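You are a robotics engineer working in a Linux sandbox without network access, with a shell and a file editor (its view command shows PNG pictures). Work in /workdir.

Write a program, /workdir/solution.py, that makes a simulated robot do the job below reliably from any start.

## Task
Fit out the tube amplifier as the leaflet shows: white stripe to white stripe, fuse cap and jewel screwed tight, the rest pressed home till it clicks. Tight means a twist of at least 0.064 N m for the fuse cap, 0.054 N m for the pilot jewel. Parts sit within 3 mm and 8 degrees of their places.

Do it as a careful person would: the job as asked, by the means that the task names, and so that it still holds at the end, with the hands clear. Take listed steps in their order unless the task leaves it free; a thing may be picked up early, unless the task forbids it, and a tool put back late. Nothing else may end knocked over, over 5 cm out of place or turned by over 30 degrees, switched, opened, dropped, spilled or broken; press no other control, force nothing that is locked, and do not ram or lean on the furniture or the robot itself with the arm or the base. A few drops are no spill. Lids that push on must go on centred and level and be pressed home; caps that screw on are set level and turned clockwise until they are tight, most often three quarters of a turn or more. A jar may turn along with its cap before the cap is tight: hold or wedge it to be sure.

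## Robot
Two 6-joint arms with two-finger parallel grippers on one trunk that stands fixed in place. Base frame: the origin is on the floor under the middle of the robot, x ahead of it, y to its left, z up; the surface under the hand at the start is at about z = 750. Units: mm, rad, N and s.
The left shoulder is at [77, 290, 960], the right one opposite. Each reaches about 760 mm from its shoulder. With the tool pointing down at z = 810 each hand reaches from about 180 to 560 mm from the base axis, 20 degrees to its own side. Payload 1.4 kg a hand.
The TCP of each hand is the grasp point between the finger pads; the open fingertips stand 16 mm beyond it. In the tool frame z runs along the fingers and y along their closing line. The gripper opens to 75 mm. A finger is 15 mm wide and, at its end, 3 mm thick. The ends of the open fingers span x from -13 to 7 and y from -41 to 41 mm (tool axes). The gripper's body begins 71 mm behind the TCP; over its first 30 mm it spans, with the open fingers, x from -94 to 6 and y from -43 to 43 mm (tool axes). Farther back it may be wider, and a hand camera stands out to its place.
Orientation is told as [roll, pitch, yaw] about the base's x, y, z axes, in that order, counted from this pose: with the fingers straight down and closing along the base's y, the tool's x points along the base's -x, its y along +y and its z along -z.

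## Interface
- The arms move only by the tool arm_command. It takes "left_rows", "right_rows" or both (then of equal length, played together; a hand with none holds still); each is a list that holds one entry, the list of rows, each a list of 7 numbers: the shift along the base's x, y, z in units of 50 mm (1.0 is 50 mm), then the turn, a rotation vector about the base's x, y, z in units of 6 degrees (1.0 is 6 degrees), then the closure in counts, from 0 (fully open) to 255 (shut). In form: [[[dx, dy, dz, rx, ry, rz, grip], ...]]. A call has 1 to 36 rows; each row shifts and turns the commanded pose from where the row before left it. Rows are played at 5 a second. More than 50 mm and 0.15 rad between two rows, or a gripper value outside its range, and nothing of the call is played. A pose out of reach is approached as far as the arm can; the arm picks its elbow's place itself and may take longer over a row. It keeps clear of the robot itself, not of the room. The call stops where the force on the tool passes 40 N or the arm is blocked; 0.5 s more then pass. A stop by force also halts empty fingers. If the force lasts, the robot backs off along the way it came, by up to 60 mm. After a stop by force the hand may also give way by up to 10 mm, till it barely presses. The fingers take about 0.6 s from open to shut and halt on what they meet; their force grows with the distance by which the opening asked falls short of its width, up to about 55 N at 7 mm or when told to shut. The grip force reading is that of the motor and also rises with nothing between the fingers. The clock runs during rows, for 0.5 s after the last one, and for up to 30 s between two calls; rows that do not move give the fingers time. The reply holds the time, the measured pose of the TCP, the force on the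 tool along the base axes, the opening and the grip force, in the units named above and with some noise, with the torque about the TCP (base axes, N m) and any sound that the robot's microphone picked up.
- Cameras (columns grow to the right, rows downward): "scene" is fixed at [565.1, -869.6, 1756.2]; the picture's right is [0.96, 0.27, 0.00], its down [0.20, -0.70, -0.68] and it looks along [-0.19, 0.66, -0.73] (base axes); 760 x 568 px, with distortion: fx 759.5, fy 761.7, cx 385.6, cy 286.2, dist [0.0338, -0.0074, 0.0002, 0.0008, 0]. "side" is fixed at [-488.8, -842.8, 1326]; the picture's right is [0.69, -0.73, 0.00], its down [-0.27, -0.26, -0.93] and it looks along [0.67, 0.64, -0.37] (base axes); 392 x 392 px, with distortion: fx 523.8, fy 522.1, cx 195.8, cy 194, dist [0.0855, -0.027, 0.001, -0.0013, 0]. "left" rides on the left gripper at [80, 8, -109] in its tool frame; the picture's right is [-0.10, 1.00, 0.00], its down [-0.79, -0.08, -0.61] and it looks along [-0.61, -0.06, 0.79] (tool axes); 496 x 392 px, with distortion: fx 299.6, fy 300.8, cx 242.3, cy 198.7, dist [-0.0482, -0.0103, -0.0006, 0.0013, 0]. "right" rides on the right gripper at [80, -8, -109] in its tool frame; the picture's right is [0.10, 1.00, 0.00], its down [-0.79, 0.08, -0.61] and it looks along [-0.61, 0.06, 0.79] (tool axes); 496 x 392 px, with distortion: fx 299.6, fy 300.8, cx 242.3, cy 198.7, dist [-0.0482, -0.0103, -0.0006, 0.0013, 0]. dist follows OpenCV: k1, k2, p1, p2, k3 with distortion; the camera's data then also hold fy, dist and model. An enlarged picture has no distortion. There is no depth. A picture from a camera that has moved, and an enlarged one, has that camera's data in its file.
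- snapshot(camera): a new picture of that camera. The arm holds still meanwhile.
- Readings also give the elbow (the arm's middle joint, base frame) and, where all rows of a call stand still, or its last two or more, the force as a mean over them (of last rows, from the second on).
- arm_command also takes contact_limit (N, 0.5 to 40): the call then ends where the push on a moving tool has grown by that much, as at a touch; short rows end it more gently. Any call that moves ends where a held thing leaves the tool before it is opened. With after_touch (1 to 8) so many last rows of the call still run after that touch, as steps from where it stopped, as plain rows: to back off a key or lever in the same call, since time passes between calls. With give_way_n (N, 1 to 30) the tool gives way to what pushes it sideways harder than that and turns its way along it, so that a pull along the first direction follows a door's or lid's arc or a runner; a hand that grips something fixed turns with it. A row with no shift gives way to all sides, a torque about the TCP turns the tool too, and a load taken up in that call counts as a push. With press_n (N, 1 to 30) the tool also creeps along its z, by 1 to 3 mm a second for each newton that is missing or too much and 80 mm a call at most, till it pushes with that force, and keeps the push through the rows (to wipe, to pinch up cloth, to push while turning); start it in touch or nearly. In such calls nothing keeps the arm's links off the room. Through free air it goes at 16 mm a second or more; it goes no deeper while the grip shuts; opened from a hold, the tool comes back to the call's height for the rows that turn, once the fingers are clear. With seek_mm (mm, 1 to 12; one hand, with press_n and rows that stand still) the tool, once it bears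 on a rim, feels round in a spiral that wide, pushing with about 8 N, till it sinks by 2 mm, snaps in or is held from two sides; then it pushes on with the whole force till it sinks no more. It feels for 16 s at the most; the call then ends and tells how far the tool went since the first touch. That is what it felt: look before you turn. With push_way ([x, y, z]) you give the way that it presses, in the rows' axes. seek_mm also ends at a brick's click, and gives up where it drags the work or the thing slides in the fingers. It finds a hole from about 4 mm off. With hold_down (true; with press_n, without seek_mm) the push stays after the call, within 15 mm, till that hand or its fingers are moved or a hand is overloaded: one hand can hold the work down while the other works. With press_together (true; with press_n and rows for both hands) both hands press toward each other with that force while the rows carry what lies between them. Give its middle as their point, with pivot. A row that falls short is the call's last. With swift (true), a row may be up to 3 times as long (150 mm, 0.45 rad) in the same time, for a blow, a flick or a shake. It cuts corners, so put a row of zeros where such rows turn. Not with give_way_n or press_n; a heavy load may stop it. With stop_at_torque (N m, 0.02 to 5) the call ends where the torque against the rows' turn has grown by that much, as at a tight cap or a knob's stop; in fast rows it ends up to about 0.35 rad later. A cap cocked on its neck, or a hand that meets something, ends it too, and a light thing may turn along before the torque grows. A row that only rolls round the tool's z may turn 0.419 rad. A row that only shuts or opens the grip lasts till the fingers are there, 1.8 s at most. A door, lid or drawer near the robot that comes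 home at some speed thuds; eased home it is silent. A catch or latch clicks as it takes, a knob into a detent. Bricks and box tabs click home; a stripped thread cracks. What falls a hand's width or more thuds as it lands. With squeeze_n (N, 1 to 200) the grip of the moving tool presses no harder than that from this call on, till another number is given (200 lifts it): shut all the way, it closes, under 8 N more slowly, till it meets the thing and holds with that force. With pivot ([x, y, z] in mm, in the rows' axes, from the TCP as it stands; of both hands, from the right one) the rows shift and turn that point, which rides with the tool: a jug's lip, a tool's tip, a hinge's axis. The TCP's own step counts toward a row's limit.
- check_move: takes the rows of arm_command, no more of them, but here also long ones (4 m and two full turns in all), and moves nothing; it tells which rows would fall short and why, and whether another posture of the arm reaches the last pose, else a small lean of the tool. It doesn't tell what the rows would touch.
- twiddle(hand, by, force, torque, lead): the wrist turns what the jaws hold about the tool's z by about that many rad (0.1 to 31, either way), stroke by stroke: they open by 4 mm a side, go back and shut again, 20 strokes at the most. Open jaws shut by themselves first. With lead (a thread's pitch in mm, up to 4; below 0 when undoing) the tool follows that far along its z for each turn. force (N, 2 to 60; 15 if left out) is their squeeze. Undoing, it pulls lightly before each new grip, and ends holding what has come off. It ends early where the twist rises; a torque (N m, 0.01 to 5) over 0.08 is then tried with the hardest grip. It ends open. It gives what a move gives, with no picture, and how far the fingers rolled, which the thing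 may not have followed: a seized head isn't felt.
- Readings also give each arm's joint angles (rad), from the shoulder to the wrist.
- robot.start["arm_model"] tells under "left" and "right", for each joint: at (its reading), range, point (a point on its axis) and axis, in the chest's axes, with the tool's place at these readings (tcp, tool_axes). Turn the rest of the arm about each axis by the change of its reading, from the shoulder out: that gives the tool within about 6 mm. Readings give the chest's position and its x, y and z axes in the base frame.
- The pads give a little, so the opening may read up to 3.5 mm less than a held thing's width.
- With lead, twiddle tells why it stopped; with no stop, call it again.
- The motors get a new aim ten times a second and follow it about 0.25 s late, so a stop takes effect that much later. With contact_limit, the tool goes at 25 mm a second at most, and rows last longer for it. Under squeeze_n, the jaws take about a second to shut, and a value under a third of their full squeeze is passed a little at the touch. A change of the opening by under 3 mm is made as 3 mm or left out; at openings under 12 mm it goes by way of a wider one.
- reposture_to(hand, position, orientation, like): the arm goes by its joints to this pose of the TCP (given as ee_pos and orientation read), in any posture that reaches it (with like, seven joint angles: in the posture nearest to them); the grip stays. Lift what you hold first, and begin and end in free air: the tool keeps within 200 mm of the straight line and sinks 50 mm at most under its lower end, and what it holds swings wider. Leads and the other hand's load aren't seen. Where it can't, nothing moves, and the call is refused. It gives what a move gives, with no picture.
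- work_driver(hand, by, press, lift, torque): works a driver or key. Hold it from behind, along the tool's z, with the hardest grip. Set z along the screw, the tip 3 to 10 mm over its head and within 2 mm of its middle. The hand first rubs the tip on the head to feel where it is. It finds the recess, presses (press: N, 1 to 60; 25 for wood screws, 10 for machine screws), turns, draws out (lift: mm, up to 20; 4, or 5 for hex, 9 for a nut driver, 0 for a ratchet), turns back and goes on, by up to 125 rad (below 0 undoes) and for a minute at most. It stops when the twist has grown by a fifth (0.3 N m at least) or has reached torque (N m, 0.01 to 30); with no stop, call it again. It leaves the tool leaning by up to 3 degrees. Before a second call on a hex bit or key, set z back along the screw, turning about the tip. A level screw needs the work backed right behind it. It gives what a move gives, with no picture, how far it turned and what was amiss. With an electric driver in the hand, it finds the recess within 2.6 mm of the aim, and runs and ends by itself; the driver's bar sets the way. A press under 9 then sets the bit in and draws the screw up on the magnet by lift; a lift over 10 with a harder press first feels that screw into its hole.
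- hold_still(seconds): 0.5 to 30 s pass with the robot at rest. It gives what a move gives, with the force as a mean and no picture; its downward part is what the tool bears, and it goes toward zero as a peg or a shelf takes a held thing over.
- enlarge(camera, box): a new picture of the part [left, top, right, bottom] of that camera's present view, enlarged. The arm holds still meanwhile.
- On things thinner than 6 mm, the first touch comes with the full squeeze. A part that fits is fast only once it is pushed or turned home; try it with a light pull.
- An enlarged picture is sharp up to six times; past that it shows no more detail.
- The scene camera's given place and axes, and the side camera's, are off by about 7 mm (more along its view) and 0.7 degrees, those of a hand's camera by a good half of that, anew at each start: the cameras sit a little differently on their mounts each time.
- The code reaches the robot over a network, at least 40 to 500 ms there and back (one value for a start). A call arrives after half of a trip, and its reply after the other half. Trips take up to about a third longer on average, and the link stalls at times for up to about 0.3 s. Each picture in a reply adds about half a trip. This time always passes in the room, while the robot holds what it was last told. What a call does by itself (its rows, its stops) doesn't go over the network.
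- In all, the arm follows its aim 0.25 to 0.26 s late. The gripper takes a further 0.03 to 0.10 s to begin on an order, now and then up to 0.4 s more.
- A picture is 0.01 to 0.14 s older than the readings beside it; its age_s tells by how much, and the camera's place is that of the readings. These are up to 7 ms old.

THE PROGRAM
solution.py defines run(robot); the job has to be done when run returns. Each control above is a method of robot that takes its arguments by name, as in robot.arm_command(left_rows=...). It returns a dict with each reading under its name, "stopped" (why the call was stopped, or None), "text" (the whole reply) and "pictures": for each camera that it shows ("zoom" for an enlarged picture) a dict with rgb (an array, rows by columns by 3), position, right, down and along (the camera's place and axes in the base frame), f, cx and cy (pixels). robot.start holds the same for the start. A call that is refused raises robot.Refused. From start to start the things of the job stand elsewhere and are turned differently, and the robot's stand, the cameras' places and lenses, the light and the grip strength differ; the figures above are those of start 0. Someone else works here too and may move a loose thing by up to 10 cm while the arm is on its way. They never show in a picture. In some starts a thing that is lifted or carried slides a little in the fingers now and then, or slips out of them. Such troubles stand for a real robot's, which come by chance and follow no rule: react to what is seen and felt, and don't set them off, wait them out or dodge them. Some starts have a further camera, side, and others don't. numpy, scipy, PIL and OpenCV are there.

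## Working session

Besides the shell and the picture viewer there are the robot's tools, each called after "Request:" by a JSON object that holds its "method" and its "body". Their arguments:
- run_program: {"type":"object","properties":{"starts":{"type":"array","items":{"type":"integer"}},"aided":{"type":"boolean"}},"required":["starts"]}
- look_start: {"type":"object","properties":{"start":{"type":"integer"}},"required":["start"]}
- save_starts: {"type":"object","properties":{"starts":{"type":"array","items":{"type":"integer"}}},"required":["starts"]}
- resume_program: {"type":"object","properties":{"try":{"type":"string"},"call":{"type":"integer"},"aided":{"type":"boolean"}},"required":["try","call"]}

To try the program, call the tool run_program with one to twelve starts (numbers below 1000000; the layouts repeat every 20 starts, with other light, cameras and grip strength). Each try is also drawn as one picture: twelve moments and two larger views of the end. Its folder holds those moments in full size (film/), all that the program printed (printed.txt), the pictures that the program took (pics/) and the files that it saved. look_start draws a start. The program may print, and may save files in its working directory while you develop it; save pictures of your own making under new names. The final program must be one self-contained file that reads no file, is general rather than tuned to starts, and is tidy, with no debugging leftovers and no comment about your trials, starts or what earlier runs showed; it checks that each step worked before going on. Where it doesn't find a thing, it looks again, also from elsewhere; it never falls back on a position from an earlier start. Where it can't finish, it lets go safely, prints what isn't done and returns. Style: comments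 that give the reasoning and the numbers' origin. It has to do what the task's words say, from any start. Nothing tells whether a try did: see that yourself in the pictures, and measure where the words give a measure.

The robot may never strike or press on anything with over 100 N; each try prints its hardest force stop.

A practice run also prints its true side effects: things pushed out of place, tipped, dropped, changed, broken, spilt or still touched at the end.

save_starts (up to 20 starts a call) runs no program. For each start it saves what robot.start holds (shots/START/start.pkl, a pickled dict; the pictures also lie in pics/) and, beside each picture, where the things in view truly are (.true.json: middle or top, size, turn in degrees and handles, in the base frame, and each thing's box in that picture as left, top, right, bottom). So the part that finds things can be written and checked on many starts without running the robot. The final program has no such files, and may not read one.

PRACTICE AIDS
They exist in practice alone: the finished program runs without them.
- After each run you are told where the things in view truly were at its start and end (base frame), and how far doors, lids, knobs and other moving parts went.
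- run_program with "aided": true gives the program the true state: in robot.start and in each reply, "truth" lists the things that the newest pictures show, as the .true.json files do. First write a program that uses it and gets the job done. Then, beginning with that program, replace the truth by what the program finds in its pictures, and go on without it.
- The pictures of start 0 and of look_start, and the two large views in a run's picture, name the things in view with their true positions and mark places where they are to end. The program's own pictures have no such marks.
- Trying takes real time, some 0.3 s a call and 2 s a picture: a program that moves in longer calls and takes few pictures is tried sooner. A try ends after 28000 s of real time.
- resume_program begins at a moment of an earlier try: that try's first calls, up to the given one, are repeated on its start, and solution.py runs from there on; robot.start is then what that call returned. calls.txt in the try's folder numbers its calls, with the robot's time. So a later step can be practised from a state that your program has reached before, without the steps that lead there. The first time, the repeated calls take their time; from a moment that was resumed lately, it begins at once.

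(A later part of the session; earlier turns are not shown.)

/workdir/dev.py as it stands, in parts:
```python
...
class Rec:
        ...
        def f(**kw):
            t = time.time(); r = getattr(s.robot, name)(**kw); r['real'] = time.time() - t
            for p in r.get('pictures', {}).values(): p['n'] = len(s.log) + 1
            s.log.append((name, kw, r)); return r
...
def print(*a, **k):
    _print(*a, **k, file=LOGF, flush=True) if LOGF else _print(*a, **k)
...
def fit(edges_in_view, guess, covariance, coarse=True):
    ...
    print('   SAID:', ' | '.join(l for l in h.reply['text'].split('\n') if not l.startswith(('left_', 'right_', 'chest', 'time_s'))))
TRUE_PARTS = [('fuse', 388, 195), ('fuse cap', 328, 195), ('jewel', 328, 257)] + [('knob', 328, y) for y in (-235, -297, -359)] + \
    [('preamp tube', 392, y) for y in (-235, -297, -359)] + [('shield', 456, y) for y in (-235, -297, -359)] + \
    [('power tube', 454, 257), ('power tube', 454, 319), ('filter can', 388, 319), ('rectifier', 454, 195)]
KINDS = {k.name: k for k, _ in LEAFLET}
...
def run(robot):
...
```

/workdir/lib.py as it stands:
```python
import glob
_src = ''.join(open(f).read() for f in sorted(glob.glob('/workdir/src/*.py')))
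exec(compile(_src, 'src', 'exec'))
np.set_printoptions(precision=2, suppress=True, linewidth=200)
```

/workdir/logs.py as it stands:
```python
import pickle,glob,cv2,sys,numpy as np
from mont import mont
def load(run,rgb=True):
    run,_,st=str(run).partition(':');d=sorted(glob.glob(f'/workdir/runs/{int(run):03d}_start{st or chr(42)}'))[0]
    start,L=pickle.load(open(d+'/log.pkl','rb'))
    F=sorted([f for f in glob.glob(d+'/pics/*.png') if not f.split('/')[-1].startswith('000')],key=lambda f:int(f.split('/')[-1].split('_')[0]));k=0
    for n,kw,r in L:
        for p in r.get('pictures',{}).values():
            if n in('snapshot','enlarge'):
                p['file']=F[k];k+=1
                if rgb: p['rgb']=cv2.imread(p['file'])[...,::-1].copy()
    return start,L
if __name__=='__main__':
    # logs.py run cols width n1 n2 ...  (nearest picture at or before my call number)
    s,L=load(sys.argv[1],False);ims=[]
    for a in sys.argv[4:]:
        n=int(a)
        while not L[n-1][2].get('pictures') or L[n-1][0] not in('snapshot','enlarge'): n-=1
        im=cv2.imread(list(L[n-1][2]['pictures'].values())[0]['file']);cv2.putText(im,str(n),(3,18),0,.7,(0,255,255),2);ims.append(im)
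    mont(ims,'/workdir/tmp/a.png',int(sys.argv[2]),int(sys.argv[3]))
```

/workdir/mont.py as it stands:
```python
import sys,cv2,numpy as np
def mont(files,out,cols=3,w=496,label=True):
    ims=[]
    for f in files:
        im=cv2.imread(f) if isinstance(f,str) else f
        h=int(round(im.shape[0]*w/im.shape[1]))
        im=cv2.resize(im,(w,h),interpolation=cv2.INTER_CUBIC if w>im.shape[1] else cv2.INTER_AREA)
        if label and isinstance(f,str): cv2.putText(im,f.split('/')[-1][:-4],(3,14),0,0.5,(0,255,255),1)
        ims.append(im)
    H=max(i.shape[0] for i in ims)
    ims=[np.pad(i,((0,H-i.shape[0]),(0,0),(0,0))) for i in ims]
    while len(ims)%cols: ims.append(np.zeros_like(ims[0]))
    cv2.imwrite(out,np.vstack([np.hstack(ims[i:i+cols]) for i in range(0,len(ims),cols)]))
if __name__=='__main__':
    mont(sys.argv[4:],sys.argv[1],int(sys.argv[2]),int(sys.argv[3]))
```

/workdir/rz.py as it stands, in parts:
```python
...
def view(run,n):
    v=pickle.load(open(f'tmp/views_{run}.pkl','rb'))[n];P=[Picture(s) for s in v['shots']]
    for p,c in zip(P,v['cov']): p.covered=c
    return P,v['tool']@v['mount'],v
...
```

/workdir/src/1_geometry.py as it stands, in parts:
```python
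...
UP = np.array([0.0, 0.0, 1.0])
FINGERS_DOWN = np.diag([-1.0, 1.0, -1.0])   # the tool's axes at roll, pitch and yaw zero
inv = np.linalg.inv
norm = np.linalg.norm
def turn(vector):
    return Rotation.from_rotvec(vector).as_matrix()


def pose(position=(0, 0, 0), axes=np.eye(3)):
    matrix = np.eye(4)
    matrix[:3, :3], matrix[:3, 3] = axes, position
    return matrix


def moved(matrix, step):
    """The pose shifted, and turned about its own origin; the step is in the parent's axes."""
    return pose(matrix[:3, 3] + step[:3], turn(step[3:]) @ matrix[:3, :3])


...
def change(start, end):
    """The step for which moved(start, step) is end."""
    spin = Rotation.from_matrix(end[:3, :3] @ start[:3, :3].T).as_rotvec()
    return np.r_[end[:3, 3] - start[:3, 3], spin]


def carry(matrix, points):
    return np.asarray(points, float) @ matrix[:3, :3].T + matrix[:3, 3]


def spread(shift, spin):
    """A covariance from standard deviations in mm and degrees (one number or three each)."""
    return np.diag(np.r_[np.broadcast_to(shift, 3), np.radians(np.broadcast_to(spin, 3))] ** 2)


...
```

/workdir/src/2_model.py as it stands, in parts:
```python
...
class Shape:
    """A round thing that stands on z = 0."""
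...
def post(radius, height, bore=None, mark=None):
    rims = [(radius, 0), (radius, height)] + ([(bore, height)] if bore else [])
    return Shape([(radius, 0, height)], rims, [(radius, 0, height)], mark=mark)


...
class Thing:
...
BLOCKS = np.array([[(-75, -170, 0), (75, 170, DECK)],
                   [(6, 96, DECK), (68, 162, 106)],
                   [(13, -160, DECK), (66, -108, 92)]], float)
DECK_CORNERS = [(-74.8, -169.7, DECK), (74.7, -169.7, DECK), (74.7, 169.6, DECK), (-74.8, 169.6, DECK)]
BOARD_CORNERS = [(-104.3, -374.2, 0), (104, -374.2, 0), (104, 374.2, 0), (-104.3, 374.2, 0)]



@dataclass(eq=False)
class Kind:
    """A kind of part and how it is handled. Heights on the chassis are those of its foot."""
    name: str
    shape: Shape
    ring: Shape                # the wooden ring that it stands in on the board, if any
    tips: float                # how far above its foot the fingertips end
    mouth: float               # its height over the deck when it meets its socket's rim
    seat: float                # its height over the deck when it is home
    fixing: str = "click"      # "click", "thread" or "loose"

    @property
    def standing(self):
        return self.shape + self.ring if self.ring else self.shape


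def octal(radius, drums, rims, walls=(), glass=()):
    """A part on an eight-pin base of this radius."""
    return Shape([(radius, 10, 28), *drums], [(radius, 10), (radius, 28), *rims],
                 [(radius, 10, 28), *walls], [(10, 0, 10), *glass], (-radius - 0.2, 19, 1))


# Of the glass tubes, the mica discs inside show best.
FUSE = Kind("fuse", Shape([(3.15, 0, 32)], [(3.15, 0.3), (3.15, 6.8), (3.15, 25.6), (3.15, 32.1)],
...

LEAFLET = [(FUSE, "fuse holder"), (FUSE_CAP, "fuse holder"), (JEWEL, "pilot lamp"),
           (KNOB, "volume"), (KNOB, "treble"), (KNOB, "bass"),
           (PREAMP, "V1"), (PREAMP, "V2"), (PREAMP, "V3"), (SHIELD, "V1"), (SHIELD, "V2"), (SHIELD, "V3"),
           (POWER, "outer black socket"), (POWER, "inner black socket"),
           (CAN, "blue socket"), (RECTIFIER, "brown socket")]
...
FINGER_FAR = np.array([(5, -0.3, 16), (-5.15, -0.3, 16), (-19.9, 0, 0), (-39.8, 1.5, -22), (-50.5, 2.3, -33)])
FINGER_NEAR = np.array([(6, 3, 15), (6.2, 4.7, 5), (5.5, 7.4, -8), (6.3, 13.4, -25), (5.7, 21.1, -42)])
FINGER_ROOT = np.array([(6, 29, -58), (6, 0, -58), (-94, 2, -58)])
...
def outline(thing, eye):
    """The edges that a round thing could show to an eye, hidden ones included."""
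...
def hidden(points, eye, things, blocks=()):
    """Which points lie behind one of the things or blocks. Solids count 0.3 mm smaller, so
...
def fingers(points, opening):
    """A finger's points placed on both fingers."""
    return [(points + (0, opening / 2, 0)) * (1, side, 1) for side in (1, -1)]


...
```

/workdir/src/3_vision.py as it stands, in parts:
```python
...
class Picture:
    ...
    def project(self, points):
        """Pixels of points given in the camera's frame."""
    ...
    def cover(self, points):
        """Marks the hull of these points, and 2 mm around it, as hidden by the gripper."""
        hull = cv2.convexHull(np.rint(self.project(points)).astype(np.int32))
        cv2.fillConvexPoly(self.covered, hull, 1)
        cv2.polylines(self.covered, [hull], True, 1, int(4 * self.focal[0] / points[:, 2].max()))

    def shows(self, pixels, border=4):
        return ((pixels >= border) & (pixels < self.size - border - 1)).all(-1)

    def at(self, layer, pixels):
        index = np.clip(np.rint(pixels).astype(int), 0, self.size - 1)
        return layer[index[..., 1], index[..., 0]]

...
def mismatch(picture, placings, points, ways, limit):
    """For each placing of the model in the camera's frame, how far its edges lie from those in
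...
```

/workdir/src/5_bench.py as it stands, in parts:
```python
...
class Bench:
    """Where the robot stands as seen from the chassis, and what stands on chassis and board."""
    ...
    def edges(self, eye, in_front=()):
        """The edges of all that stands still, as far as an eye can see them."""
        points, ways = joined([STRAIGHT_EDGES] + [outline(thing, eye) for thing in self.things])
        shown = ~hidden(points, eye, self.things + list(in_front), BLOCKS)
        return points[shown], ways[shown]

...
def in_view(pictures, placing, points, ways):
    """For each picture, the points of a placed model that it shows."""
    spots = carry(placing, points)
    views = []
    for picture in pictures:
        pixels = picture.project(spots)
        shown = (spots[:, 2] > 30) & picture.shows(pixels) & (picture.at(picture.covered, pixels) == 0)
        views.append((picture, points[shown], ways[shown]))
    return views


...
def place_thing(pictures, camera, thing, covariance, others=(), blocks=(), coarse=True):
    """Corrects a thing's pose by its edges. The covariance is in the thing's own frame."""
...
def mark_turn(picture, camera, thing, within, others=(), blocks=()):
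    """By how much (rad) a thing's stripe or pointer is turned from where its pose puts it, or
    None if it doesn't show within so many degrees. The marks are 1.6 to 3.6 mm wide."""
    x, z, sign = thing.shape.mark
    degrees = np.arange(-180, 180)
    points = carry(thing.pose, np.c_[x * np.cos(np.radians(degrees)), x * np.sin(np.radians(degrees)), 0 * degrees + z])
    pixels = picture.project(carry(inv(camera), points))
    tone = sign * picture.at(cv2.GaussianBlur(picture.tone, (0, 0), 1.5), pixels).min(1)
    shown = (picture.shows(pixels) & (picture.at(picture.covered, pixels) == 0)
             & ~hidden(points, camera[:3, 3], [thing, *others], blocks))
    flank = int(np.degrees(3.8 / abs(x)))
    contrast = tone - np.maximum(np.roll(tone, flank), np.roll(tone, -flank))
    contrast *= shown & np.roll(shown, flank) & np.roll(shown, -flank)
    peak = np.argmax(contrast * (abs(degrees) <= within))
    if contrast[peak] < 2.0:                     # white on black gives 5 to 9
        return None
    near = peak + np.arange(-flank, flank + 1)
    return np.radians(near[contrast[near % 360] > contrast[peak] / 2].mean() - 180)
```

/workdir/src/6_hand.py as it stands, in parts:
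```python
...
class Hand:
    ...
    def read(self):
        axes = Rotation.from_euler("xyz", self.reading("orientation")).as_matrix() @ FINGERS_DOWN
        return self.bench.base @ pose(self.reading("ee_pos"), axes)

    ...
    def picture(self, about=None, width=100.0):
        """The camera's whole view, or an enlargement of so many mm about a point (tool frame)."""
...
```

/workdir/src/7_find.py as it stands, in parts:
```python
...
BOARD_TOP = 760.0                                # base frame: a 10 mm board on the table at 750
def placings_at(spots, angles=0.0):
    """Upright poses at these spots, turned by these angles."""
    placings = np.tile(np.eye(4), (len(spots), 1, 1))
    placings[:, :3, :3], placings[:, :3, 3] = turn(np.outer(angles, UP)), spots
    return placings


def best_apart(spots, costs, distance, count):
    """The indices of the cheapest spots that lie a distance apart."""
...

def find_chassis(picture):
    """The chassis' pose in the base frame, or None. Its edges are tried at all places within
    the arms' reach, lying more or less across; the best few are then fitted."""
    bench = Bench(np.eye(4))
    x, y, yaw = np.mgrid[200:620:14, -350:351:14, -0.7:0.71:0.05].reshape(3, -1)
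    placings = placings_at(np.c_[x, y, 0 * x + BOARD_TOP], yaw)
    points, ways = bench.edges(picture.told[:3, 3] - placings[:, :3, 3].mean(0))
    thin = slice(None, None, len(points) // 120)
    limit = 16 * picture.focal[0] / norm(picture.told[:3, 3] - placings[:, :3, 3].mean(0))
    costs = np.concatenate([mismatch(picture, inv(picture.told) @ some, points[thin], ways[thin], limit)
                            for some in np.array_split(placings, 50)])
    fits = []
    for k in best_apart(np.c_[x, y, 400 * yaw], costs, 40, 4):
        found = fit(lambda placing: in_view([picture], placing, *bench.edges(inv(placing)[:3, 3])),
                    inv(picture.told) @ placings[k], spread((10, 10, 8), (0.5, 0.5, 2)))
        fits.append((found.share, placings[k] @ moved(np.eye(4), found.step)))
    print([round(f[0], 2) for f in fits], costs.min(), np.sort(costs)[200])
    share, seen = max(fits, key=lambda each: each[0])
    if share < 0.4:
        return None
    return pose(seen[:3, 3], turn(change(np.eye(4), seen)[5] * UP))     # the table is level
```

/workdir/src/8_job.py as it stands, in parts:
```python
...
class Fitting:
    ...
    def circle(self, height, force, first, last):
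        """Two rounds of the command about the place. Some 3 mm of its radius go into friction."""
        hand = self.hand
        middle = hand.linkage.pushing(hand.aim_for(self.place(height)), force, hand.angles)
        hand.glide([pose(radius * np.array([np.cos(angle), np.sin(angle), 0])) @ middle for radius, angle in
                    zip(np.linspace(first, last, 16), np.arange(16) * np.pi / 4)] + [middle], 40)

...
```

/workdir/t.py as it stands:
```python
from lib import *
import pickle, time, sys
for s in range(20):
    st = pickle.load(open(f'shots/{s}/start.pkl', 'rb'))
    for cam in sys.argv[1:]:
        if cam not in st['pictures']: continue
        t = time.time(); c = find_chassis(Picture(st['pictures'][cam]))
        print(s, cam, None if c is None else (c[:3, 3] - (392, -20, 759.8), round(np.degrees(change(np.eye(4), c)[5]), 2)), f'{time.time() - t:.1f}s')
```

View /workdir/tmp/a.png

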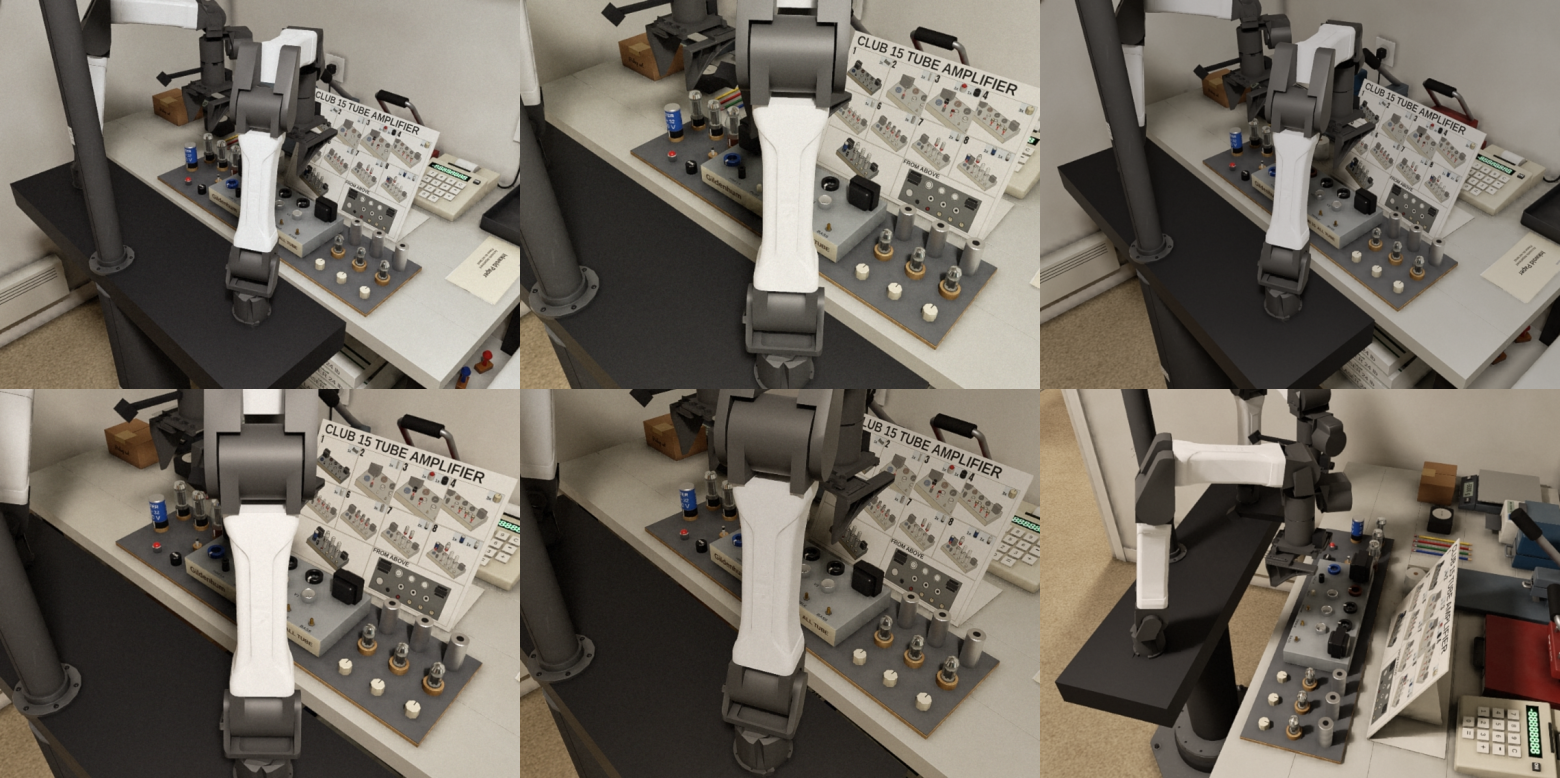

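```bash
cd /workdir && python3 -c "
import pickle,cv2
from mont import mont
ims=[]
for s in (1,3,6,19):
    st=pickle.load(open(f'shots/{s}/start.pkl','rb'))
    for c in ('left','right'): ims.append(st['pictures'][c]['rgb'][...,::-1].copy())
mont(ims,'tmp/a.png',4,380)
"
python3 - <<'EOF'
import re
s=open('/workdir/src/7_find.py').read()
a=s.index('def find_chassis')
s=s[:a]+'''def find_chassis(picture):
    """The chassis' pose in the base frame, or None. Its edges are tried at all places within
    the arms' reach, lying more or less across; the best few are then fitted."""
    bench, eye = Bench(np.eye(4)), picture.told[:3, 3]
    x, y, yaw = np.mgrid[200:620:12, -300:301:12, -0.7:0.71:0.05].reshape(3, -1)
    placings = placings_at(np.c_[x, y, 0 * x + BOARD_TOP], yaw)
    middle = placings[:, :3, 3].mean(0)
    points, ways = bench.edges(eye - middle)
    thin = slice(None, None, len(points) // 150)
    costs = np.concatenate([mismatch(picture, inv(picture.told) @ some, points[thin], ways[thin], 12)
                            for some in np.array_split(placings, 100)])
    fits = []
    for k in best_apart(np.c_[x, y, 400 * yaw], costs, 30, 4):
        found = fit(lambda placing: in_view([picture], placing, *bench.edges(inv(placing)[:3, 3])),
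                    inv(picture.told) @ placings[k], spread(10, 3))
        fits.append((found.share, placings[k] @ moved(np.eye(4), found.step), found.count))
    print([(round(f[0], 2), f[2]) for f in fits], costs.min().round(2), np.sort(costs)[200].round(2))
    share, seen, _ = max(fits, key=lambda each: each[0])
    if share < 0.6:
        return None
    # The table is level: what the chassis seems to lean is the camera's error.
    level = turn(change(np.eye(4), seen)[5] * UP)
    return pose(eye + level @ seen[:3, :3].T @ (seen[:3, 3] - eye), level)
'''
open('/workdir/src/7_find.py','w').write(s)
EOF
python3 t.py left right 2>&1 | paste - - | sed 's/np.float64//g;s/array//'
```

```text
[(0.81, 1049), (0.32, 1106), (0.5, 1101), (0.33, 1132)] 0.29 0.38	0 left (([ 4.37, -0.64, -0.43]), (1.57)) 1.5s
[(0.75, 1112), (0.35, 1160), (0.4, 1188), (0.36, 1188)] 0.31 0.38	0 right (([2.64, 1.5 , 5.21]), (1.8)) 1.5s
[(0.77, 1118), (0.77, 1118), (0.49, 1111), (0.32, 1129)] 0.27 0.4	1 left (([8.08, 9.18, 1.39]), (2.93)) 1.5s
[(0.67, 1114), (0.67, 1114), (0.41, 1097), (0.25, 1185)] 0.3 0.49	1 right (([-4.03, -5.81,  5.05]), (-3.32)) 1.5s
[(0.74, 1041), (0.74, 1041), (0.27, 1153), (0.25, 1146)] 0.33 0.46	2 left (([-6.92, -4.02,  3.43]), (1.56)) 1.5s
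[(0.82, 1084), (0.82, 1084), (0.33, 1144), (0.33, 1151)] 0.24 0.4	2 right (([  4.08, -10.84,   8.67]), (-3.66)) 1.5s
[(0.62, 1046), (0.62, 1045), (0.62, 1045), (0.61, 1047)] 0.32 0.52	3 left (([-3.2 , -1.91,  6.01]), (0.92)) 1.4s
[(0.79, 1104), (0.79, 1104), (0.35, 1121), (0.33, 1176)] 0.23 0.41	3 right (([ 1.88, -0.87,  2.28]), (-1.1)) 1.4s
[(0.6, 1027), (0.6, 1028), (0.2, 1186), (0.22, 1187)] 0.36 0.51	4 left (([-13.03, -10.15,  -1.14]), (-1.52)) 1.4s
[(0.76, 1139), (0.34, 1172), (0.34, 1163), (0.34, 1199)] 0.28 0.39	4 right (([ 2.46, -2.82, -6.84]), (-0.08)) 1.5s
[(0.7, 1047), (0.71, 1047), (0.7, 1047), (0.28, 1104)] 0.29 0.52	5 left (([ 3.71,  4.6 , -0.88]), (2.95)) 1.4s
[(0.69, 1115), (0.69, 1115), (0.28, 1188), (0.28, 1151)] 0.27 0.43	5 right (([ 4.62, -0.6 , -5.48]), (-1.6)) 1.5s
[(0.71, 1029), (0.72, 1029), (0.72, 1031), (0.42, 1105)] 0.31 0.49	6 left (([8.59, 0.95, 8.43]), (2.35)) 1.5s
[(0.63, 1109), (0.43, 1093), (0.63, 1109), (0.25, 1197)] 0.37 0.5	6 right (([-13.76,  15.23,   5.26]), (3.4)) 1.5s
[(0.78, 1042), (0.78, 1042), (0.78, 1044), (0.47, 1101)] 0.25 0.49	7 left (([7.2 , 5.59, 9.14]), (1.92)) 1.5s
[(0.74, 1110), (0.3, 1157), (0.29, 1160), (0.73, 1109)] 0.25 0.39	7 right (([ 4.88,  0.06, -8.65]), (-0.9)) 1.5s
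[(0.78, 1042), (0.78, 1042), (0.29, 1137), (0.78, 1042)] 0.33 0.5	8 left (([-12.1 , -13.19,  -3.49]), (-2.46)) 1.5s
[(0.72, 1117), (0.48, 1101), (0.32, 1166), (0.36, 1176)] 0.25 0.39	8 right (([ 2.19, -5.05,  0.67]), (-1.87)) 1.6s
[(0.81, 1054), (0.8, 1054), (0.33, 1114), (0.81, 1054)] 0.29 0.48	9 left (([-8.13, -9.72, -8.64]), (-1.86)) 1.6s
[(0.64, 1089), (0.25, 1196), (0.26, 1196), (0.25, 1191)] 0.28 0.42	9 right (([ 20.4 , -11.42,   2.21]), (-4.81)) 1.6s
[(0.8, 1040), (0.8, 1040), (0.3, 1146), (0.31, 1147)] 0.34 0.46	10 left (([-4.3 , -4.29, -0.73]), (0.19)) 1.5s
[(0.77, 1085), (0.38, 1130), (0.77, 1085), (0.32, 1192)] 0.31 0.42	10 right (([-1.63, -6.09,  3.47]), (-1.23)) 1.5s
[(0.51, 1125), (0.51, 1124), (0.51, 1125), (0.38, 1106)] 0.3 0.51	11 left None 1.6s
[(0.79, 1112), (0.29, 1174), (0.36, 1142), (0.39, 1125)] 0.31 0.41	11 right (([ 16.4, -19.1,   6.5]), (-4.53)) 1.6s
[(0.65, 1036), (0.65, 1037), (0.31, 1097), (0.26, 1117)] 0.37 0.47	12 left (([ 7.65, -6.7 , -5.5 ]), (-1.69)) 1.5s
[(0.82, 1102), (0.82, 1102), (0.37, 1162), (0.36, 1175)] 0.22 0.41	12 right (([ 2.03,  1.29, -1.66]), (-1.52)) 1.6s
[(0.69, 1091), (0.67, 1083), (0.3, 1175), (0.28, 1145)] 0.33 0.45	13 left (([-14.31,  -8.19,   2.22]), (-2.76)) 1.6s
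[(0.68, 1109), (0.68, 1111), (0.68, 1110), (0.29, 1143)] 0.24 0.44	13 right (([  7.45, -14.67,   8.59]), (-5.86)) 1.6s
[(0.83, 1042), (0.82, 1042), (0.83, 1042), (0.27, 1123)] 0.33 0.51	14 left (([-8.37,  1.4 ,  0.91]), (-1.06)) 1.5s
[(0.78, 1108), (0.34, 1152), (0.3, 1127), (0.31, 1190)] 0.31 0.4	14 right (([ 5.15, -4.43, -3.4 ]), (-0.38)) 1.6s
[(0.76, 1036), (0.76, 1036), (0.76, 1036), (0.25, 1122)] 0.32 0.49	15 left (([ 3.57, -0.86, -4.83]), (0.29)) 1.6s
[(0.7, 1112), (0.7, 1111), (0.3, 1186), (0.31, 1157)] 0.26 0.44	15 right (([  1.57,   3.57, -11.13]), (-3.39)) 1.6s
[(0.57, 1034), (0.58, 1033), (0.58, 1033), (0.38, 882)] 0.33 0.53	16 left None 1.5s
[(0.84, 1120), (0.36, 1163), (0.34, 1189), (0.31, 1168)] 0.33 0.4	16 right (([21.55, -9.7 ,  2.5 ]), (-2.09)) 1.6s
[(0.7, 1043), (0.71, 1043), (0.26, 1110), (0.27, 1113)] 0.26 0.43	17 left (([ 7.13, -0.18,  7.78]), (-1.68)) 1.6s
[(0.77, 1096), (0.32, 1193), (0.35, 1186), (0.38, 1149)] 0.26 0.42	17 right (([-5.21, -4.95,  4.75]), (-0.2)) 1.6s
[(0.73, 1041), (0.43, 1098), (0.28, 1123), (0.74, 1042)] 0.31 0.43	18 left (([-2.94, -2.22,  2.55]), (0.49)) 1.6s
[(0.74, 1102), (0.32, 1198), (0.31, 1193), (0.32, 1182)] 0.29 0.4	18 right (([ 0.9 ,  0.81, -2.71]), (-2.41)) 1.7s
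[(0.71, 1129), (0.71, 1129), (0.71, 1129), (0.46, 1133)] 0.29 0.45	19 left (([ 0.35, -4.77,  0.96]), (0.24)) 1.7s
[(0.82, 1084), (0.82, 1084), (0.36, 1192), (0.39, 1153)] 0.27 0.4	19 right (([-10.02,  -2.81,   2.38]), (2.5)) 1.7s
```

View /workdir/tmp/a.png

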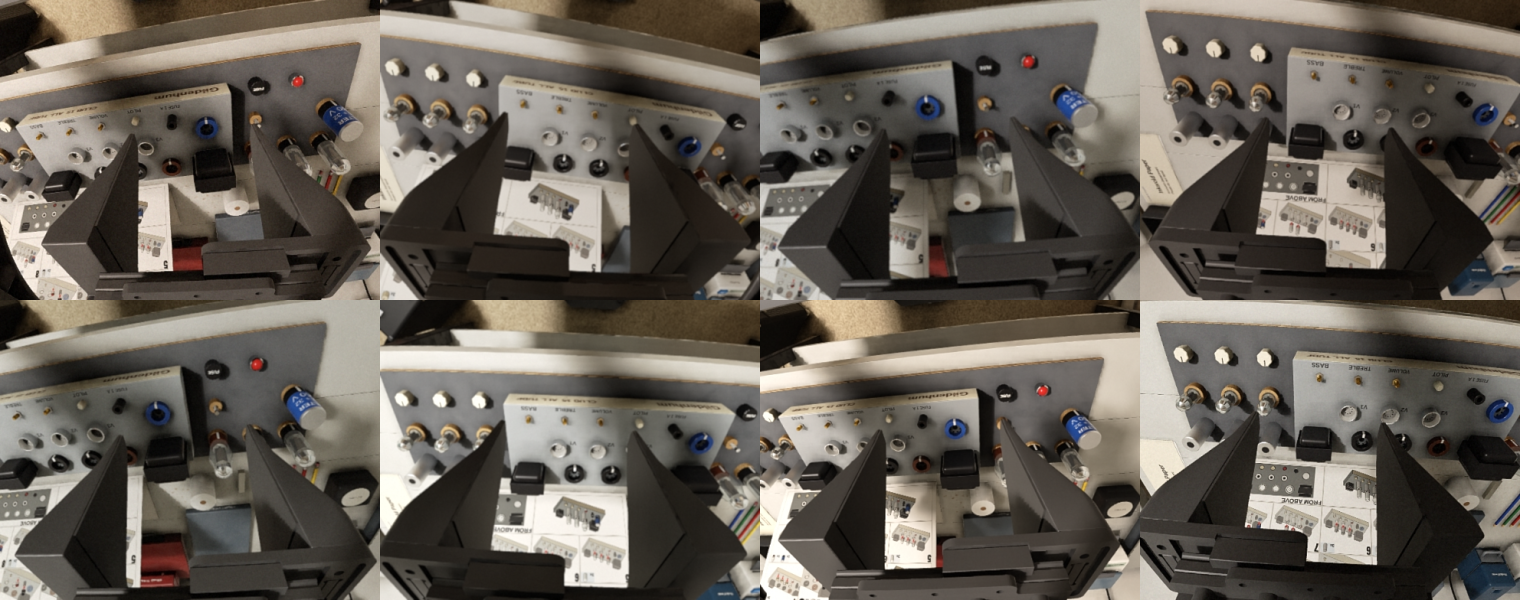

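```bash
cd /workdir && cat > sv.py <<'EOF'
from lib import *
import logs, re
TRUE_PARTS = [('fuse', 388, 195), ('fuse cap', 328, 195), ('jewel', 328, 257)] + [('knob', 328, y) for y in (-235, -297, -359)] + \
    [('preamp tube', 392, y) for y in (-235, -297, -359)] + [('shield', 456, y) for y in (-235, -297, -359)] + \
    [('power tube', 454, 257), ('power tube', 454, 319), ('filter can', 388, 319), ('rectifier', 454, 195)]
KINDS = {k.name: k for k, _ in LEAFLET}
def true_parts(): return [Thing(KINDS[k].standing, pose((x - 392, y + 20, 0)), KINDS[k]) for k, x, y in TRUE_PARTS]
def surveys(run):
    start, L = logs.load(run); out = []
    r, s = run.split(':')
    for l in open(f'/workdir/runs/{int(r):03d}_start{s}/dev.txt'):
        if l.startswith('SURVEY'):
            n = int(l.split()[1]); cam = np.array(eval(l[l.index('['):])).reshape(4, 4)
            side, shot = list(L[n - 1][2]['pictures'].items())[0]
            pic = Picture(shot)
            R = Rotation.from_euler('xyz', start[f'{side}_orientation']).as_matrix() @ FINGERS_DOWN
            mount = inv(pose(start[f'{side}_ee_pos'], R)) @ Picture(start['pictures'][side]).told
            body = [(x, y, -58) for x in (6, -94) for y in (-70, 70)]
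            for corners in fingers(np.vstack([FINGER_FAR, FINGER_NEAR, FINGER_ROOT]), 75) + [body]:
                pic.cover(carry(inv(mount), corners))
            out.append((pic, cam, side))
    return out
EOF
cat > t.py <<'EOF'
from sv import *
import collections
PATCH = {'fuse': [(8, 12.7)], 'fuse cap': [(9.5, 21.3)], 'jewel': [(3, 18)], 'knob': [(6, 17)], 'preamp tube': [(14, 12.8)], 'shield': [(10, 63.2), (3, 63.2)],
 'power tube': [(16, 19), (17, 5)], 'rectifier': [(16, 19), (17,5)], 'filter can': [(17.7, 50), (17.7, 34), (10, 80)]}
D = collections.defaultdict(list)
for s in range(24, 30):
    for pic, cam, side in surveys(f'13:{s}'):
        def col(p):
            px = pic.project(carry(inv(cam), p)); ok = pic.shows(px) & (pic.at(pic.covered, px) == 0)
            return np.median(pic.at(pic.rgb, px[ok]), 0) if ok.sum() > 3 else np.full(3, np.nan)
        g = np.mgrid[-95:-20:5, 185:365:5].reshape(2, -1).T * (1, 1 if side == 'left' else -1)
        board = col(np.c_[g, 0 * g[:, 0]])
        for t in true_parts():
            if (t.pose[1, 3] > 0) != (side == 'left'): continue
            for k, (r, z) in enumerate(PATCH[t.kind.name]):
                p = carry(t.pose, circle(r, z)[0]); p = p[~hidden(p, cam[:3, 3], [t])]
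                if len(p): D[t.kind.name, k].append(np.log((col(p) + 5) / (board + 5)))
        print(s, side, board)
for k, v in D.items():
    v = np.array(v); f = np.c_[v.mean(1), v[:, 0] - v[:, 2], v[:, 1] - (v[:, 0] + v[:, 2]) / 2]
    print(k, len(v), np.nanmedian(f, 0), np.nanmin(f, 0), np.nanmax(f, 0))
EOF
python3 t.py
```

```text
24 left [87. 83. 83.]
24 left [91. 87. 87.]
24 right [109. 109. 110.]
24 right [104. 104. 106.]
25 left [101.  91.  81.]
25 left [113. 101.  90.]
25 right [105. 100.  90.]
25 right [102.  97.  87.]
26 left [90. 86. 84.]
26 left [87. 84. 82.]
26 right [98.  96.5 94. ]
26 right [97. 95. 92.]
27 left [78. 72. 65.]
27 left [89. 82. 74.]
27 right [102.   95.   85.5]
27 right [111. 104.  94.]
28 left [99. 97. 96.]
28 left [95. 95. 93.]
28 right [102. 100.  97.]
28 right [98. 96. 93.]
29 left [86. 84. 81.]
29 left [95. 93. 90.]
29 right [111. 104. 100.]
29 right [122. 115. 111.]
('fuse', 0) 12 [0.29 0.62 0.1 ] [0.22 0.54 0.07] [0.35 0.67 0.12]
('fuse cap', 0) 12 [-1.05  0.12 -0.  ] [-1.24  0.07 -0.02] [-0.92  0.17  0.02]
('power tube', 0) 24 [-1.38  0.28  0.03] [-1.56  0.12 -0.03] [-0.43  0.4   0.07]
('power tube', 1) 24 [-0.19  0.61  0.1 ] [-0.35  0.15  0.01] [0.29 0.86 0.16]
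('filter can', 0) 12 [-0.01 -0.71 -0.13] [-0.11 -0.93 -0.22] [ 0.14 -0.43 -0.07]
('filter can', 1) 12 [-0.09 -0.73 -0.12] [-0.16 -0.82 -0.18] [-0.01 -0.57 -0.1 ]
('filter can', 2) 12 [0.42 0.1  0.03] [0.3  0.08 0.02] [0.48 0.13 0.04]
('rectifier', 0) 12 [-1.41  0.87 -0.08] [-1.56  0.78 -0.17] [-1.21  0.94  0.02]
('rectifier', 1) 12 [-1.15  0.85  0.07] [-1.27  0.8  -0.02] [-0.93  0.95  0.13]
('knob', 0) 36 [0.75 0.08 0.02] [0.69 0.02 0.02] [0.8  0.13 0.04]
('preamp tube', 0) 36 [0.31 0.53 0.08] [0.26 0.48 0.06] [0.36 0.59 0.1 ]
('shield', 0) 36 [0.41 0.1  0.02] [-0.48  0.03  0.01] [0.54 0.15 0.03]
('shield', 1) 36 [-1.09  0.23  0.02] [-1.8   0.11 -0.02] [-0.81  0.53  0.12]
```

```bash
cd /workdir && python3 - <<'EOF'
s=open('/workdir/src/2_model.py').read()
s=s.replace('''    fixing: str = "click"      # "click", "thread" or "loose"
''','''    paint: list                # (radius, height, lightness, redness): circles of a telling colour
    fixing: str = "click"      # "click", "thread" or "loose"
''')
a=s.index('# Of the glass tubes'); b=s.index('LEAFLET = ')
s=s[:a]+'''# Of the glass tubes, the mica discs inside show best. Colours are logarithms of ratios, counted
# from the board's grey, so that they hold in any light.
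FUSE = Kind("fuse", Shape([(3.15, 0, 32)], [(3.15, 0.3), (3.15, 6.8), (3.15, 25.6), (3.15, 32.1)],
                          [(3.1, 0, 6.5), (2.95, 7, 25), (3.1, 25.5, 32)]),
            post(10, 12.7), 24, 22, 1.3, [(8, 12.7, 0.3, 0.6)], "loose")
FUSE_CAP = Kind("fuse cap", Shape([(11.7, 0, 20.2), (10.7, 0, 21.3)], [(11.7, 0.5), (11.65, 20.2), (10.7, 21.4)],
                                  [(11.8, 0, 20)]), None, 7, 22, 15.7, [(9.5, 21.3, -1.05, 0.1)], "thread")
JEWEL = Kind("jewel", Shape([(9.3, 0, 13.8), (8.3, 0, 15), (6, 15, 19)], [(9.5, 0.2), (9.3, 13.8), (8.3, 15.2)],
                            [(9.5, 0, 14)]), None, 4, 11, 0.2, [(3, 19, -0.3, 1.6)], "thread")
KNOB = Kind("knob", Shape([(10.6, 0, 17)], [(10.65, 0.6), (10.55, 16.95)], [(10.7, 0, 16)], mark=(7.3, 17, -1)),
            None, 4, 12, 2.4, [(6, 17, 0.75, 0.1)])
PREAMP = Kind("preamp tube", Shape([(9.2, 13.8, 50)], [(10.45, 5.7), (9.25, 13.8), (9.3, 36.5)],
                                   [(10.9, 6, 45)], [(10.9, 0, 57)]),
              post(16, 12.8), 28, 9, 2.7, [(14, 12.8, 0.3, 0.55)])
SHIELD = Kind("shield", Shape([(14.7, 0, 62.2), (13.6, 0, 63.2)], [(14.8, 0), (14.7, 62.2), (13.6, 63.2), (6, 63.2)],
                              [(14.75, 0, 62)]), None, 36, 14, 0.7, [(10, 63.2, 0.4, 0.1), (3, 63.2, -1.1, 0.2)])
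POWER = Kind("power tube", octal(16, [(11.9, 35.5, 84)], [(12.8, 35.2), (12, 70.8)], glass=[(15, 28, 92)]),
             post(17, 10), 50, 10, 0.3, [(16, 19, -1.4, 0.25)])
RECTIFIER = Kind("rectifier", octal(16, [(11.8, 37.5, 92)], [(11.9, 37.4), (11.85, 79.9)], glass=[(19.5, 28, 100)]),
                 post(17, 10), 55, 10, 0.3, [(16, 19, -1.4, 0.85)])
CAN = Kind("filter can", octal(17.45, [(17.7, 28, 77), (15.9, 77, 80)], [(17.75, 77), (15.95, 80)], [(17.7, 28, 77)]),
           post(17, 10), 50, 10, 0.3, [(17.7, 45, 0, -0.7)])

'''+s[b:]
s=s.replace('''(-104.3, 374.2, 0)]



''','''(-104.3, 374.2, 0)]


''')
open('/workdir/src/2_model.py','w').write(s)
EOF
cat >> src/7_find.py <<'EOF'


def tints(picture, camera, spots):
    """The picture's lightness and redness, counted from those of the board at these spots."""
    logs = np.log(cv2.GaussianBlur(picture.rgb, (0, 0), 0.8) + 5)
    layer = np.dstack([logs.mean(2), logs[..., 0] - logs[..., 2]])
    pixels = picture.project(carry(inv(camera), spots))
    return layer - np.median(picture.at(layer, pixels[picture.clear(pixels)]), axis=0)


def unlikeness(picture, camera, tint, kind, spots):
    """How little the picture looks like a part of this kind at each of some spots close
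    together: 0 to 1, half for edges and half for colour, or NaN where it is out of view."""
    middle, eye = spots.mean(0), camera[:3, 3]
    thing = Thing(kind.standing, pose(middle))
    points, ways = outline(thing, eye)
    shown = ~hidden(points, eye, [thing])
    points, ways = points[shown][::2] - middle, ways[shown][::2]
    placings = inv(camera) @ placings_at(spots)
    colours = []
    for radius, height, *paint in kind.paint:
        ring = circle(radius, height)[0]
        pixels = picture.project(carry(inv(camera), spots[:, None] + ring[~hidden(ring + middle, eye, [thing])]))
        # Light and shade change the lightness about twice as much as the redness.
        colours.append(np.minimum(norm((picture.at(tint, pixels) - paint) / (1.0, 0.6), axis=2), 1).mean(1))
    in_sight = picture.clear(picture.project(carry(inv(camera), spots[:, None] + points))).mean(1) > 0.75
    return np.where(in_sight, (mismatch(picture, placings, points, ways, 4) + np.mean(colours, axis=0)) / 2, np.nan)


def find_parts(views, bench, wanted):
    """Finds parts of the wanted kinds on the board; a view is a picture and its camera's pose.
    Each kind is tried every 2.5 mm, and the best matches claim their spots first."""
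    fixed = [thing for thing in bench.things if not thing.kind]
    tiles = [np.array([x, y, 0]) + np.mgrid[0:30:2.5, 0:30:2.5, 0:1].reshape(3, -1).T
             for x in range(-105, 105, 30) for y in range(-375, 375, 30)]
    tiles = [tile for tile in tiles if (abs(tile[:, :2]) > BLOCKS[0, 1, :2] + 5).any(1).any()]
    spots = np.vstack(tiles)
    views = [(picture, camera, tints(picture, camera, spots)) for picture, camera in views]
    matches = []
    for kind in set(wanted):
        costs = np.array([np.concatenate([
            unlikeness(*view, kind, tile) if norm(tile[0, :2] - view[1][:2, 3]) < 260 else np.nan * tile[:, 0]
            for tile in tiles]) for view in views])
        # One doubtful view is added, so that a match seen from two sides counts for more.
        costs = (np.nansum(costs, axis=0) + 0.3) / (np.isfinite(costs).sum(0) + 0.5)
        matches += [(costs[k], kind, spots[k]) for k in best_apart(spots, costs, 15, wanted.count(kind) + 3)]
    parts = []
    for cost, kind, spot in sorted(matches, key=lambda match: match[0]):
        free = all(norm(spot[:2] - other.pose[:2, 3]) > kind.shape.radius + other.shape.radius - 5
                   for other in parts + fixed)
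        ok = free and sum(part.kind is kind for part in parts) < wanted.count(kind)
        if free: DBG.append((kind.name, round(cost, 2), spot[:2], ok))
        if cost < 0.5 and ok:
            parts.append(Thing(kind.standing, pose(spot), kind))
    for part in parts:
        others = [other for other in parts + fixed if other is not part]
        fits = [place_thing([picture], camera, part, spread((2, 2, 0.1), 0.05), others, BLOCKS, coarse=False)
                for picture, camera, _ in views]
        weights = [found.share * found.count * (found.share > 0.4) for found, _ in fits]
        part.pose = pose(np.average([seen[:3, 3] for _, seen in fits] + [part.pose[:3, 3]], 0, weights + [1]) * (1, 1, 0))
    return parts
DBG = []
EOF
python3 - <<'EOF'
s=open('/workdir/src/3_vision.py').read()
s=s.replace('''    def at(self, layer, pixels):''','''    def clear(self, pixels):
        return self.shows(pixels) & (self.at(self.covered, pixels) == 0)

    def at(self, layer, pixels):''')
open('/workdir/src/3_vision.py','w').write(s)
s=open('/workdir/src/5_bench.py').read()
s=s.replace('''        pixels = picture.project(spots)
        shown = (spots[:, 2] > 30) & picture.shows(pixels) & (picture.at(picture.covered, pixels) == 0)
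''','''        shown = (spots[:, 2] > 30) & picture.clear(picture.project(spots))
''')
s=s.replace('''    shown = (picture.shows(pixels) & (picture.at(picture.covered, pixels) == 0)
             & ~hidden(points, camera[:3, 3], [thing, *others], blocks))
''','''    shown = picture.clear(pixels) & ~hidden(points, camera[:3, 3], [thing, *others], blocks)
''')
open('/workdir/src/5_bench.py','w').write(s)
EOF
cat > t.py <<'EOF'
from sv import *
import time, sys
for run in sys.argv[1:]:
    V = [(p, c) for p, c, _ in surveys(run)]; DBG.clear()
    t = time.time(); parts = find_parts(V, Bench(np.eye(4)), [k for k, _ in LEAFLET])
    T = true_parts(); errs = []
    for p in parts:
        q = min(T, key=lambda q: norm(q.pose[:2, 3] - p.pose[:2, 3]))
        errs.append(norm(q.pose[:2, 3] - p.pose[:2, 3]) if q.kind is p.kind else 99)
    print(run, len(parts), f'{time.time() - t:.1f}s', 'err', np.array(errs).round(1))
    print('   good', [(d[0][:5], float(d[1])) for d in DBG if d[3]][-8:], 'bad', [(d[0][:5], float(d[1]), d[2]) for d in DBG if not d[3]][:3])
EOF
python3 t.py 13:24 13:25 13:26 13:27 13:28 13:29
```

```text
13:24 16 5.6s err [0.1 0.1 0.3 0.1 0.1 0.1 0.1 0.1 0.5 0.2 0.1 0.2 0.2 0.3 0.1 7.1]
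   good [('jewel', 0.34), ('pream', 0.36), ('shiel', 0.37), ('power', 0.41), ('shiel', 0.42), ('recti', 0.45), ('filte', 0.48), ('power', 0.49)] bad [('knob', 0.44, array([100., 320.])), ('knob', 0.46, array([ 20., 360.])), ('knob', 0.47, array([102.5, 255. ]))]
13:25 16 5.7s err [0.1 0.1 0.  0.1 0.1 0.3 0.7 0.1 0.1 0.2 0.1 0.1 0.3 0.4 0.1 1.3]
   good [('pream', 0.36), ('shiel', 0.37), ('shiel', 0.38), ('power', 0.43), ('shiel', 0.45), ('recti', 0.45), ('filte', 0.49), ('power', 0.49)] bad [('knob', 0.43, array([  20., -350.])), ('knob', 0.47, array([100., 320.])), ('fuse ', 0.48, array([ 70., 245.]))]
13:26 16 5.8s err [0.2 0.2 0.3 0.1 0.1 0.1 0.1 0.1 0.1 0.4 0.2 0.1 0.3 0.2 0.8 0. ]
   good [('fuse ', 0.33), ('jewel', 0.35), ('pream', 0.36), ('shiel', 0.39), ('power', 0.4), ('recti', 0.43), ('power', 0.48), ('filte', 0.5)] bad [('knob', 0.43, array([100. , 312.5])), ('knob', 0.45, array([ 17.5, 360. ])), ('fuse ', 0.46, array([ 72.5, 182.5]))]
13:27 15 5.6s err [0.1 0.2 0.1 0.  0.2 0.  0.1 0.1 0.3 0.2 0.3 0.4 0.2 0.2 0.2]
   good [('shiel', 0.38), ('power', 0.39), ('shiel', 0.42), ('power', 0.45), ('filte', 0.5), ('filte', 0.6), ('filte', 0.6), ('filte', 0.6)] bad [('knob', 0.46, array([ 17.5, 360. ])), ('power', 0.47, array([  75. , -112.5])), ('knob', 0.47, array([100. , 312.5]))]
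13:28 16 5.3s err [0.1 0.1 0.2 0.2 0.1 0.1 0.1 0.1 0.2 0.3 0.  0.2 0.1 0.4 0.3 0.1]
   good [('pream', 0.35), ('jewel', 0.36), ('shiel', 0.36), ('shiel', 0.38), ('power', 0.39), ('recti', 0.43), ('power', 0.47), ('filte', 0.49)] bad [('fuse ', 0.47, array([ 72.5, 245. ])), ('knob', 0.48, array([100. , 312.5])), ('knob', 0.48, array([ 20. , 362.5]))]
13:29 15 5.0s err [0.1 0.3 0.1 0.1 0.1 0.1 0.2 0.  0.1 0.1 0.1 0.2 0.2 0.1 0.4]
   good [('pream', 0.33), ('pream', 0.35), ('shiel', 0.36), ('power', 0.39), ('recti', 0.42), ('filte', 0.48), ('power', 0.5), ('shiel', 0.54)] bad [('knob', 0.45, array([102.5, 250. ])), ('fuse ', 0.46, array([  75., -315.])), ('knob', 0.46, array([100., 320.]))]
```

```bash
cd /workdir && cat > t2.py <<'EOF'
from sv import *
import lib, collections, sys
D = collections.defaultdict(list)
for run in sys.argv[1:]:
    for pic, cam, side in surveys(run):
        g = np.mgrid[-100:100:5, -370:370:5, 0:1].reshape(3, -1).T; g = g[abs(g[:, 1]) > 175]
        tint = tints(pic, cam, g)
        for t in true_parts():
            if (t.pose[1, 3] > 0) != (side == 'left'): continue
            eye = cam[:3, 3]; p, w = outline(t, eye); m = ~hidden(p, eye, [t]); p, w = p[m], w[m]
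            e = mismatch(pic, inv(cam)[None], p, w, 4)[0]
            ins = pic.clear(pic.project(carry(inv(cam), p))).mean()
            cs = []
            for r, z, *paint in t.kind.paint:
                ring = carry(t.pose, circle(r, z)[0]); ring = ring[~hidden(ring, eye, [t])]
                v = pic.at(tint, pic.project(carry(inv(cam), ring)))
                cs.append(np.minimum(norm((v - paint) / (1, .6), axis=1), 1).mean())
                if t.kind.name in ('jewel', 'filter can', 'rectifier') and run == sys.argv[1]: print(t.kind.name, v.T)
            f, _ = place_thing([pic], cam, t, spread((2, 2, .1), .05), [], BLOCKS, False)
            D[t.kind.name, tuple(t.pose[:2, 3])].append((e, np.mean(cs), ins, f.share))
for k, v in D.items(): print(k[0], np.array(k[1]), np.mean(v[0::2], 0), np.mean(v[1::2], 0))
EOF
python3 t2.py 13:24 13:25 13:26 13:27 13:28 13:29
```

```text
jewel [[-0.25 -0.25 -0.29 -0.28 -0.26 -0.23 -0.2  -0.14 -0.08  0.05  0.27  0.42  0.12 -0.14 -0.18 -0.22]
 [ 1.62  1.63  1.62  1.65  1.64  1.65  1.65  1.63  1.57  1.37  1.09  0.92  1.27  1.64  1.68  1.67]]
filter can [[ 0.44  0.31  0.3   0.35  0.31  0.19  0.2   0.06  0.02 -0.17  0.33 -0.11  0.03  0.07 -0.06 -0.09 -0.11 -0.13 -0.12 -0.1  -0.08 -0.08 -0.09  0.02]
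 [-0.06 -0.01 -0.06 -0.14 -0.31 -0.42 -0.51 -0.82 -0.89 -1.24 -0.69 -1.28 -1.08 -1.07 -1.36 -1.41 -1.37 -1.26 -1.08 -1.01 -0.63 -0.49 -0.36 -0.5 ]]
rectifier [[-1.13 -1.39 -1.31 -1.3  -1.17 -1.34 -1.59 -1.45 -1.37 -0.69  0.54 -0.15 -1.08 -1.21 -1.28 -1.38 -1.62 -1.62 -1.56 -1.61 -1.56 -1.49]
 [ 0.53  0.45  0.38  0.35  0.41  0.62  0.9   1.11  1.13  0.53  0.1   0.35  1.26  1.4   1.38  1.32  1.26  1.16  0.79  0.63  0.77  0.67]]
jewel [[-0.29 -0.39 -0.41 -0.37 -0.3  -0.28 -0.23 -0.18 -0.08  0.14  0.31  0.17 -0.06 -0.17 -0.23 -0.29]
 [ 1.68  1.67  1.67  1.69  1.65  1.65  1.64  1.61  1.48  1.19  0.99  1.16  1.46  1.6   1.67  1.69]]
filter can [[ 0.19  0.07 -0.14  0.1  -0.15 -0.17 -0.05 -0.27  0.09  0.19 -0.15 -0.09  0.44 -0.01  0.35  0.23  0.04  0.01  0.06  0.06  0.05  0.08  0.09]
 [-0.07 -0.09 -0.13 -0.2  -0.41 -0.58 -0.57 -0.93 -0.67 -0.63 -1.13 -1.09 -0.49 -0.95 -0.6  -0.75 -1.02 -1.03 -0.75 -0.63 -0.51 -0.61 -0.68]]
rectifier [[-1.2  -1.09 -1.06 -1.1  -1.18 -1.36 -1.67 -1.68 -1.7  -1.57 -1.4  -0.45  0.44  0.06 -0.87 -1.18 -1.22 -1.02 -1.13 -1.1  -1.28]
 [ 0.42  0.48  0.51  0.55  0.7   0.77  0.93  0.95  1.02  1.14  1.11  0.38  0.1   0.22  0.89  1.28  1.26  0.97  0.85  0.84  0.74]]
fuse [ -4. 215.] [0.16 0.22 1.   0.92] [0.21 0.19 1.   0.93]
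fuse cap [-64. 215.] [0.21 0.1  1.   0.8 ] [0.24 0.23 1.   0.8 ]
jewel [-64. 277.] [0.23 0.31 1.   0.81] [0.2  0.32 1.   0.87]
power tube [ 62. 277.] [0.22 0.48 1.   0.8 ] [0.23 0.53 1.   0.76]
power tube [ 62. 339.] [0.27 0.55 1.   0.78] [0.43 0.69 0.81 0.59]
filter can [ -4. 339.] [0.29 0.65 0.75 0.87] [0.2  0.47 0.96 0.84]
rectifier [ 62. 215.] [0.22 0.57 0.92 0.85] [0.21 0.51 1.   0.84]
knob [ -64. -215.] [0.14 0.12 1.   0.95] [0.07 0.1  1.   0.99]
knob [ -64. -277.] [0.12 0.13 1.   0.97] [0.1  0.12 1.   0.96]
knob [ -64. -339.] [0.09 0.12 1.   0.98] [0.12 0.13 1.   0.93]
preamp tube [   0. -215.] [0.16 0.28 1.   0.9 ] [0.13 0.18 1.   0.91]
preamp tube [   0. -277.] [0.16 0.36 1.   0.88] [0.15 0.23 1.   0.89]
preamp tube [   0. -339.] [0.21 0.34 0.95 0.88] [0.19 0.28 1.   0.86]
shield [  64. -215.] [0.45 0.32 0.71 0.67] [0.26 0.22 1.   0.77]
shield [  64. -277.] [0.23 0.21 1.   0.83] [0.24 0.1  1.   0.78]
shield [  64. -339.] [0.22 0.3  1.   0.85] [0.25 0.2  0.63 0.86]
```

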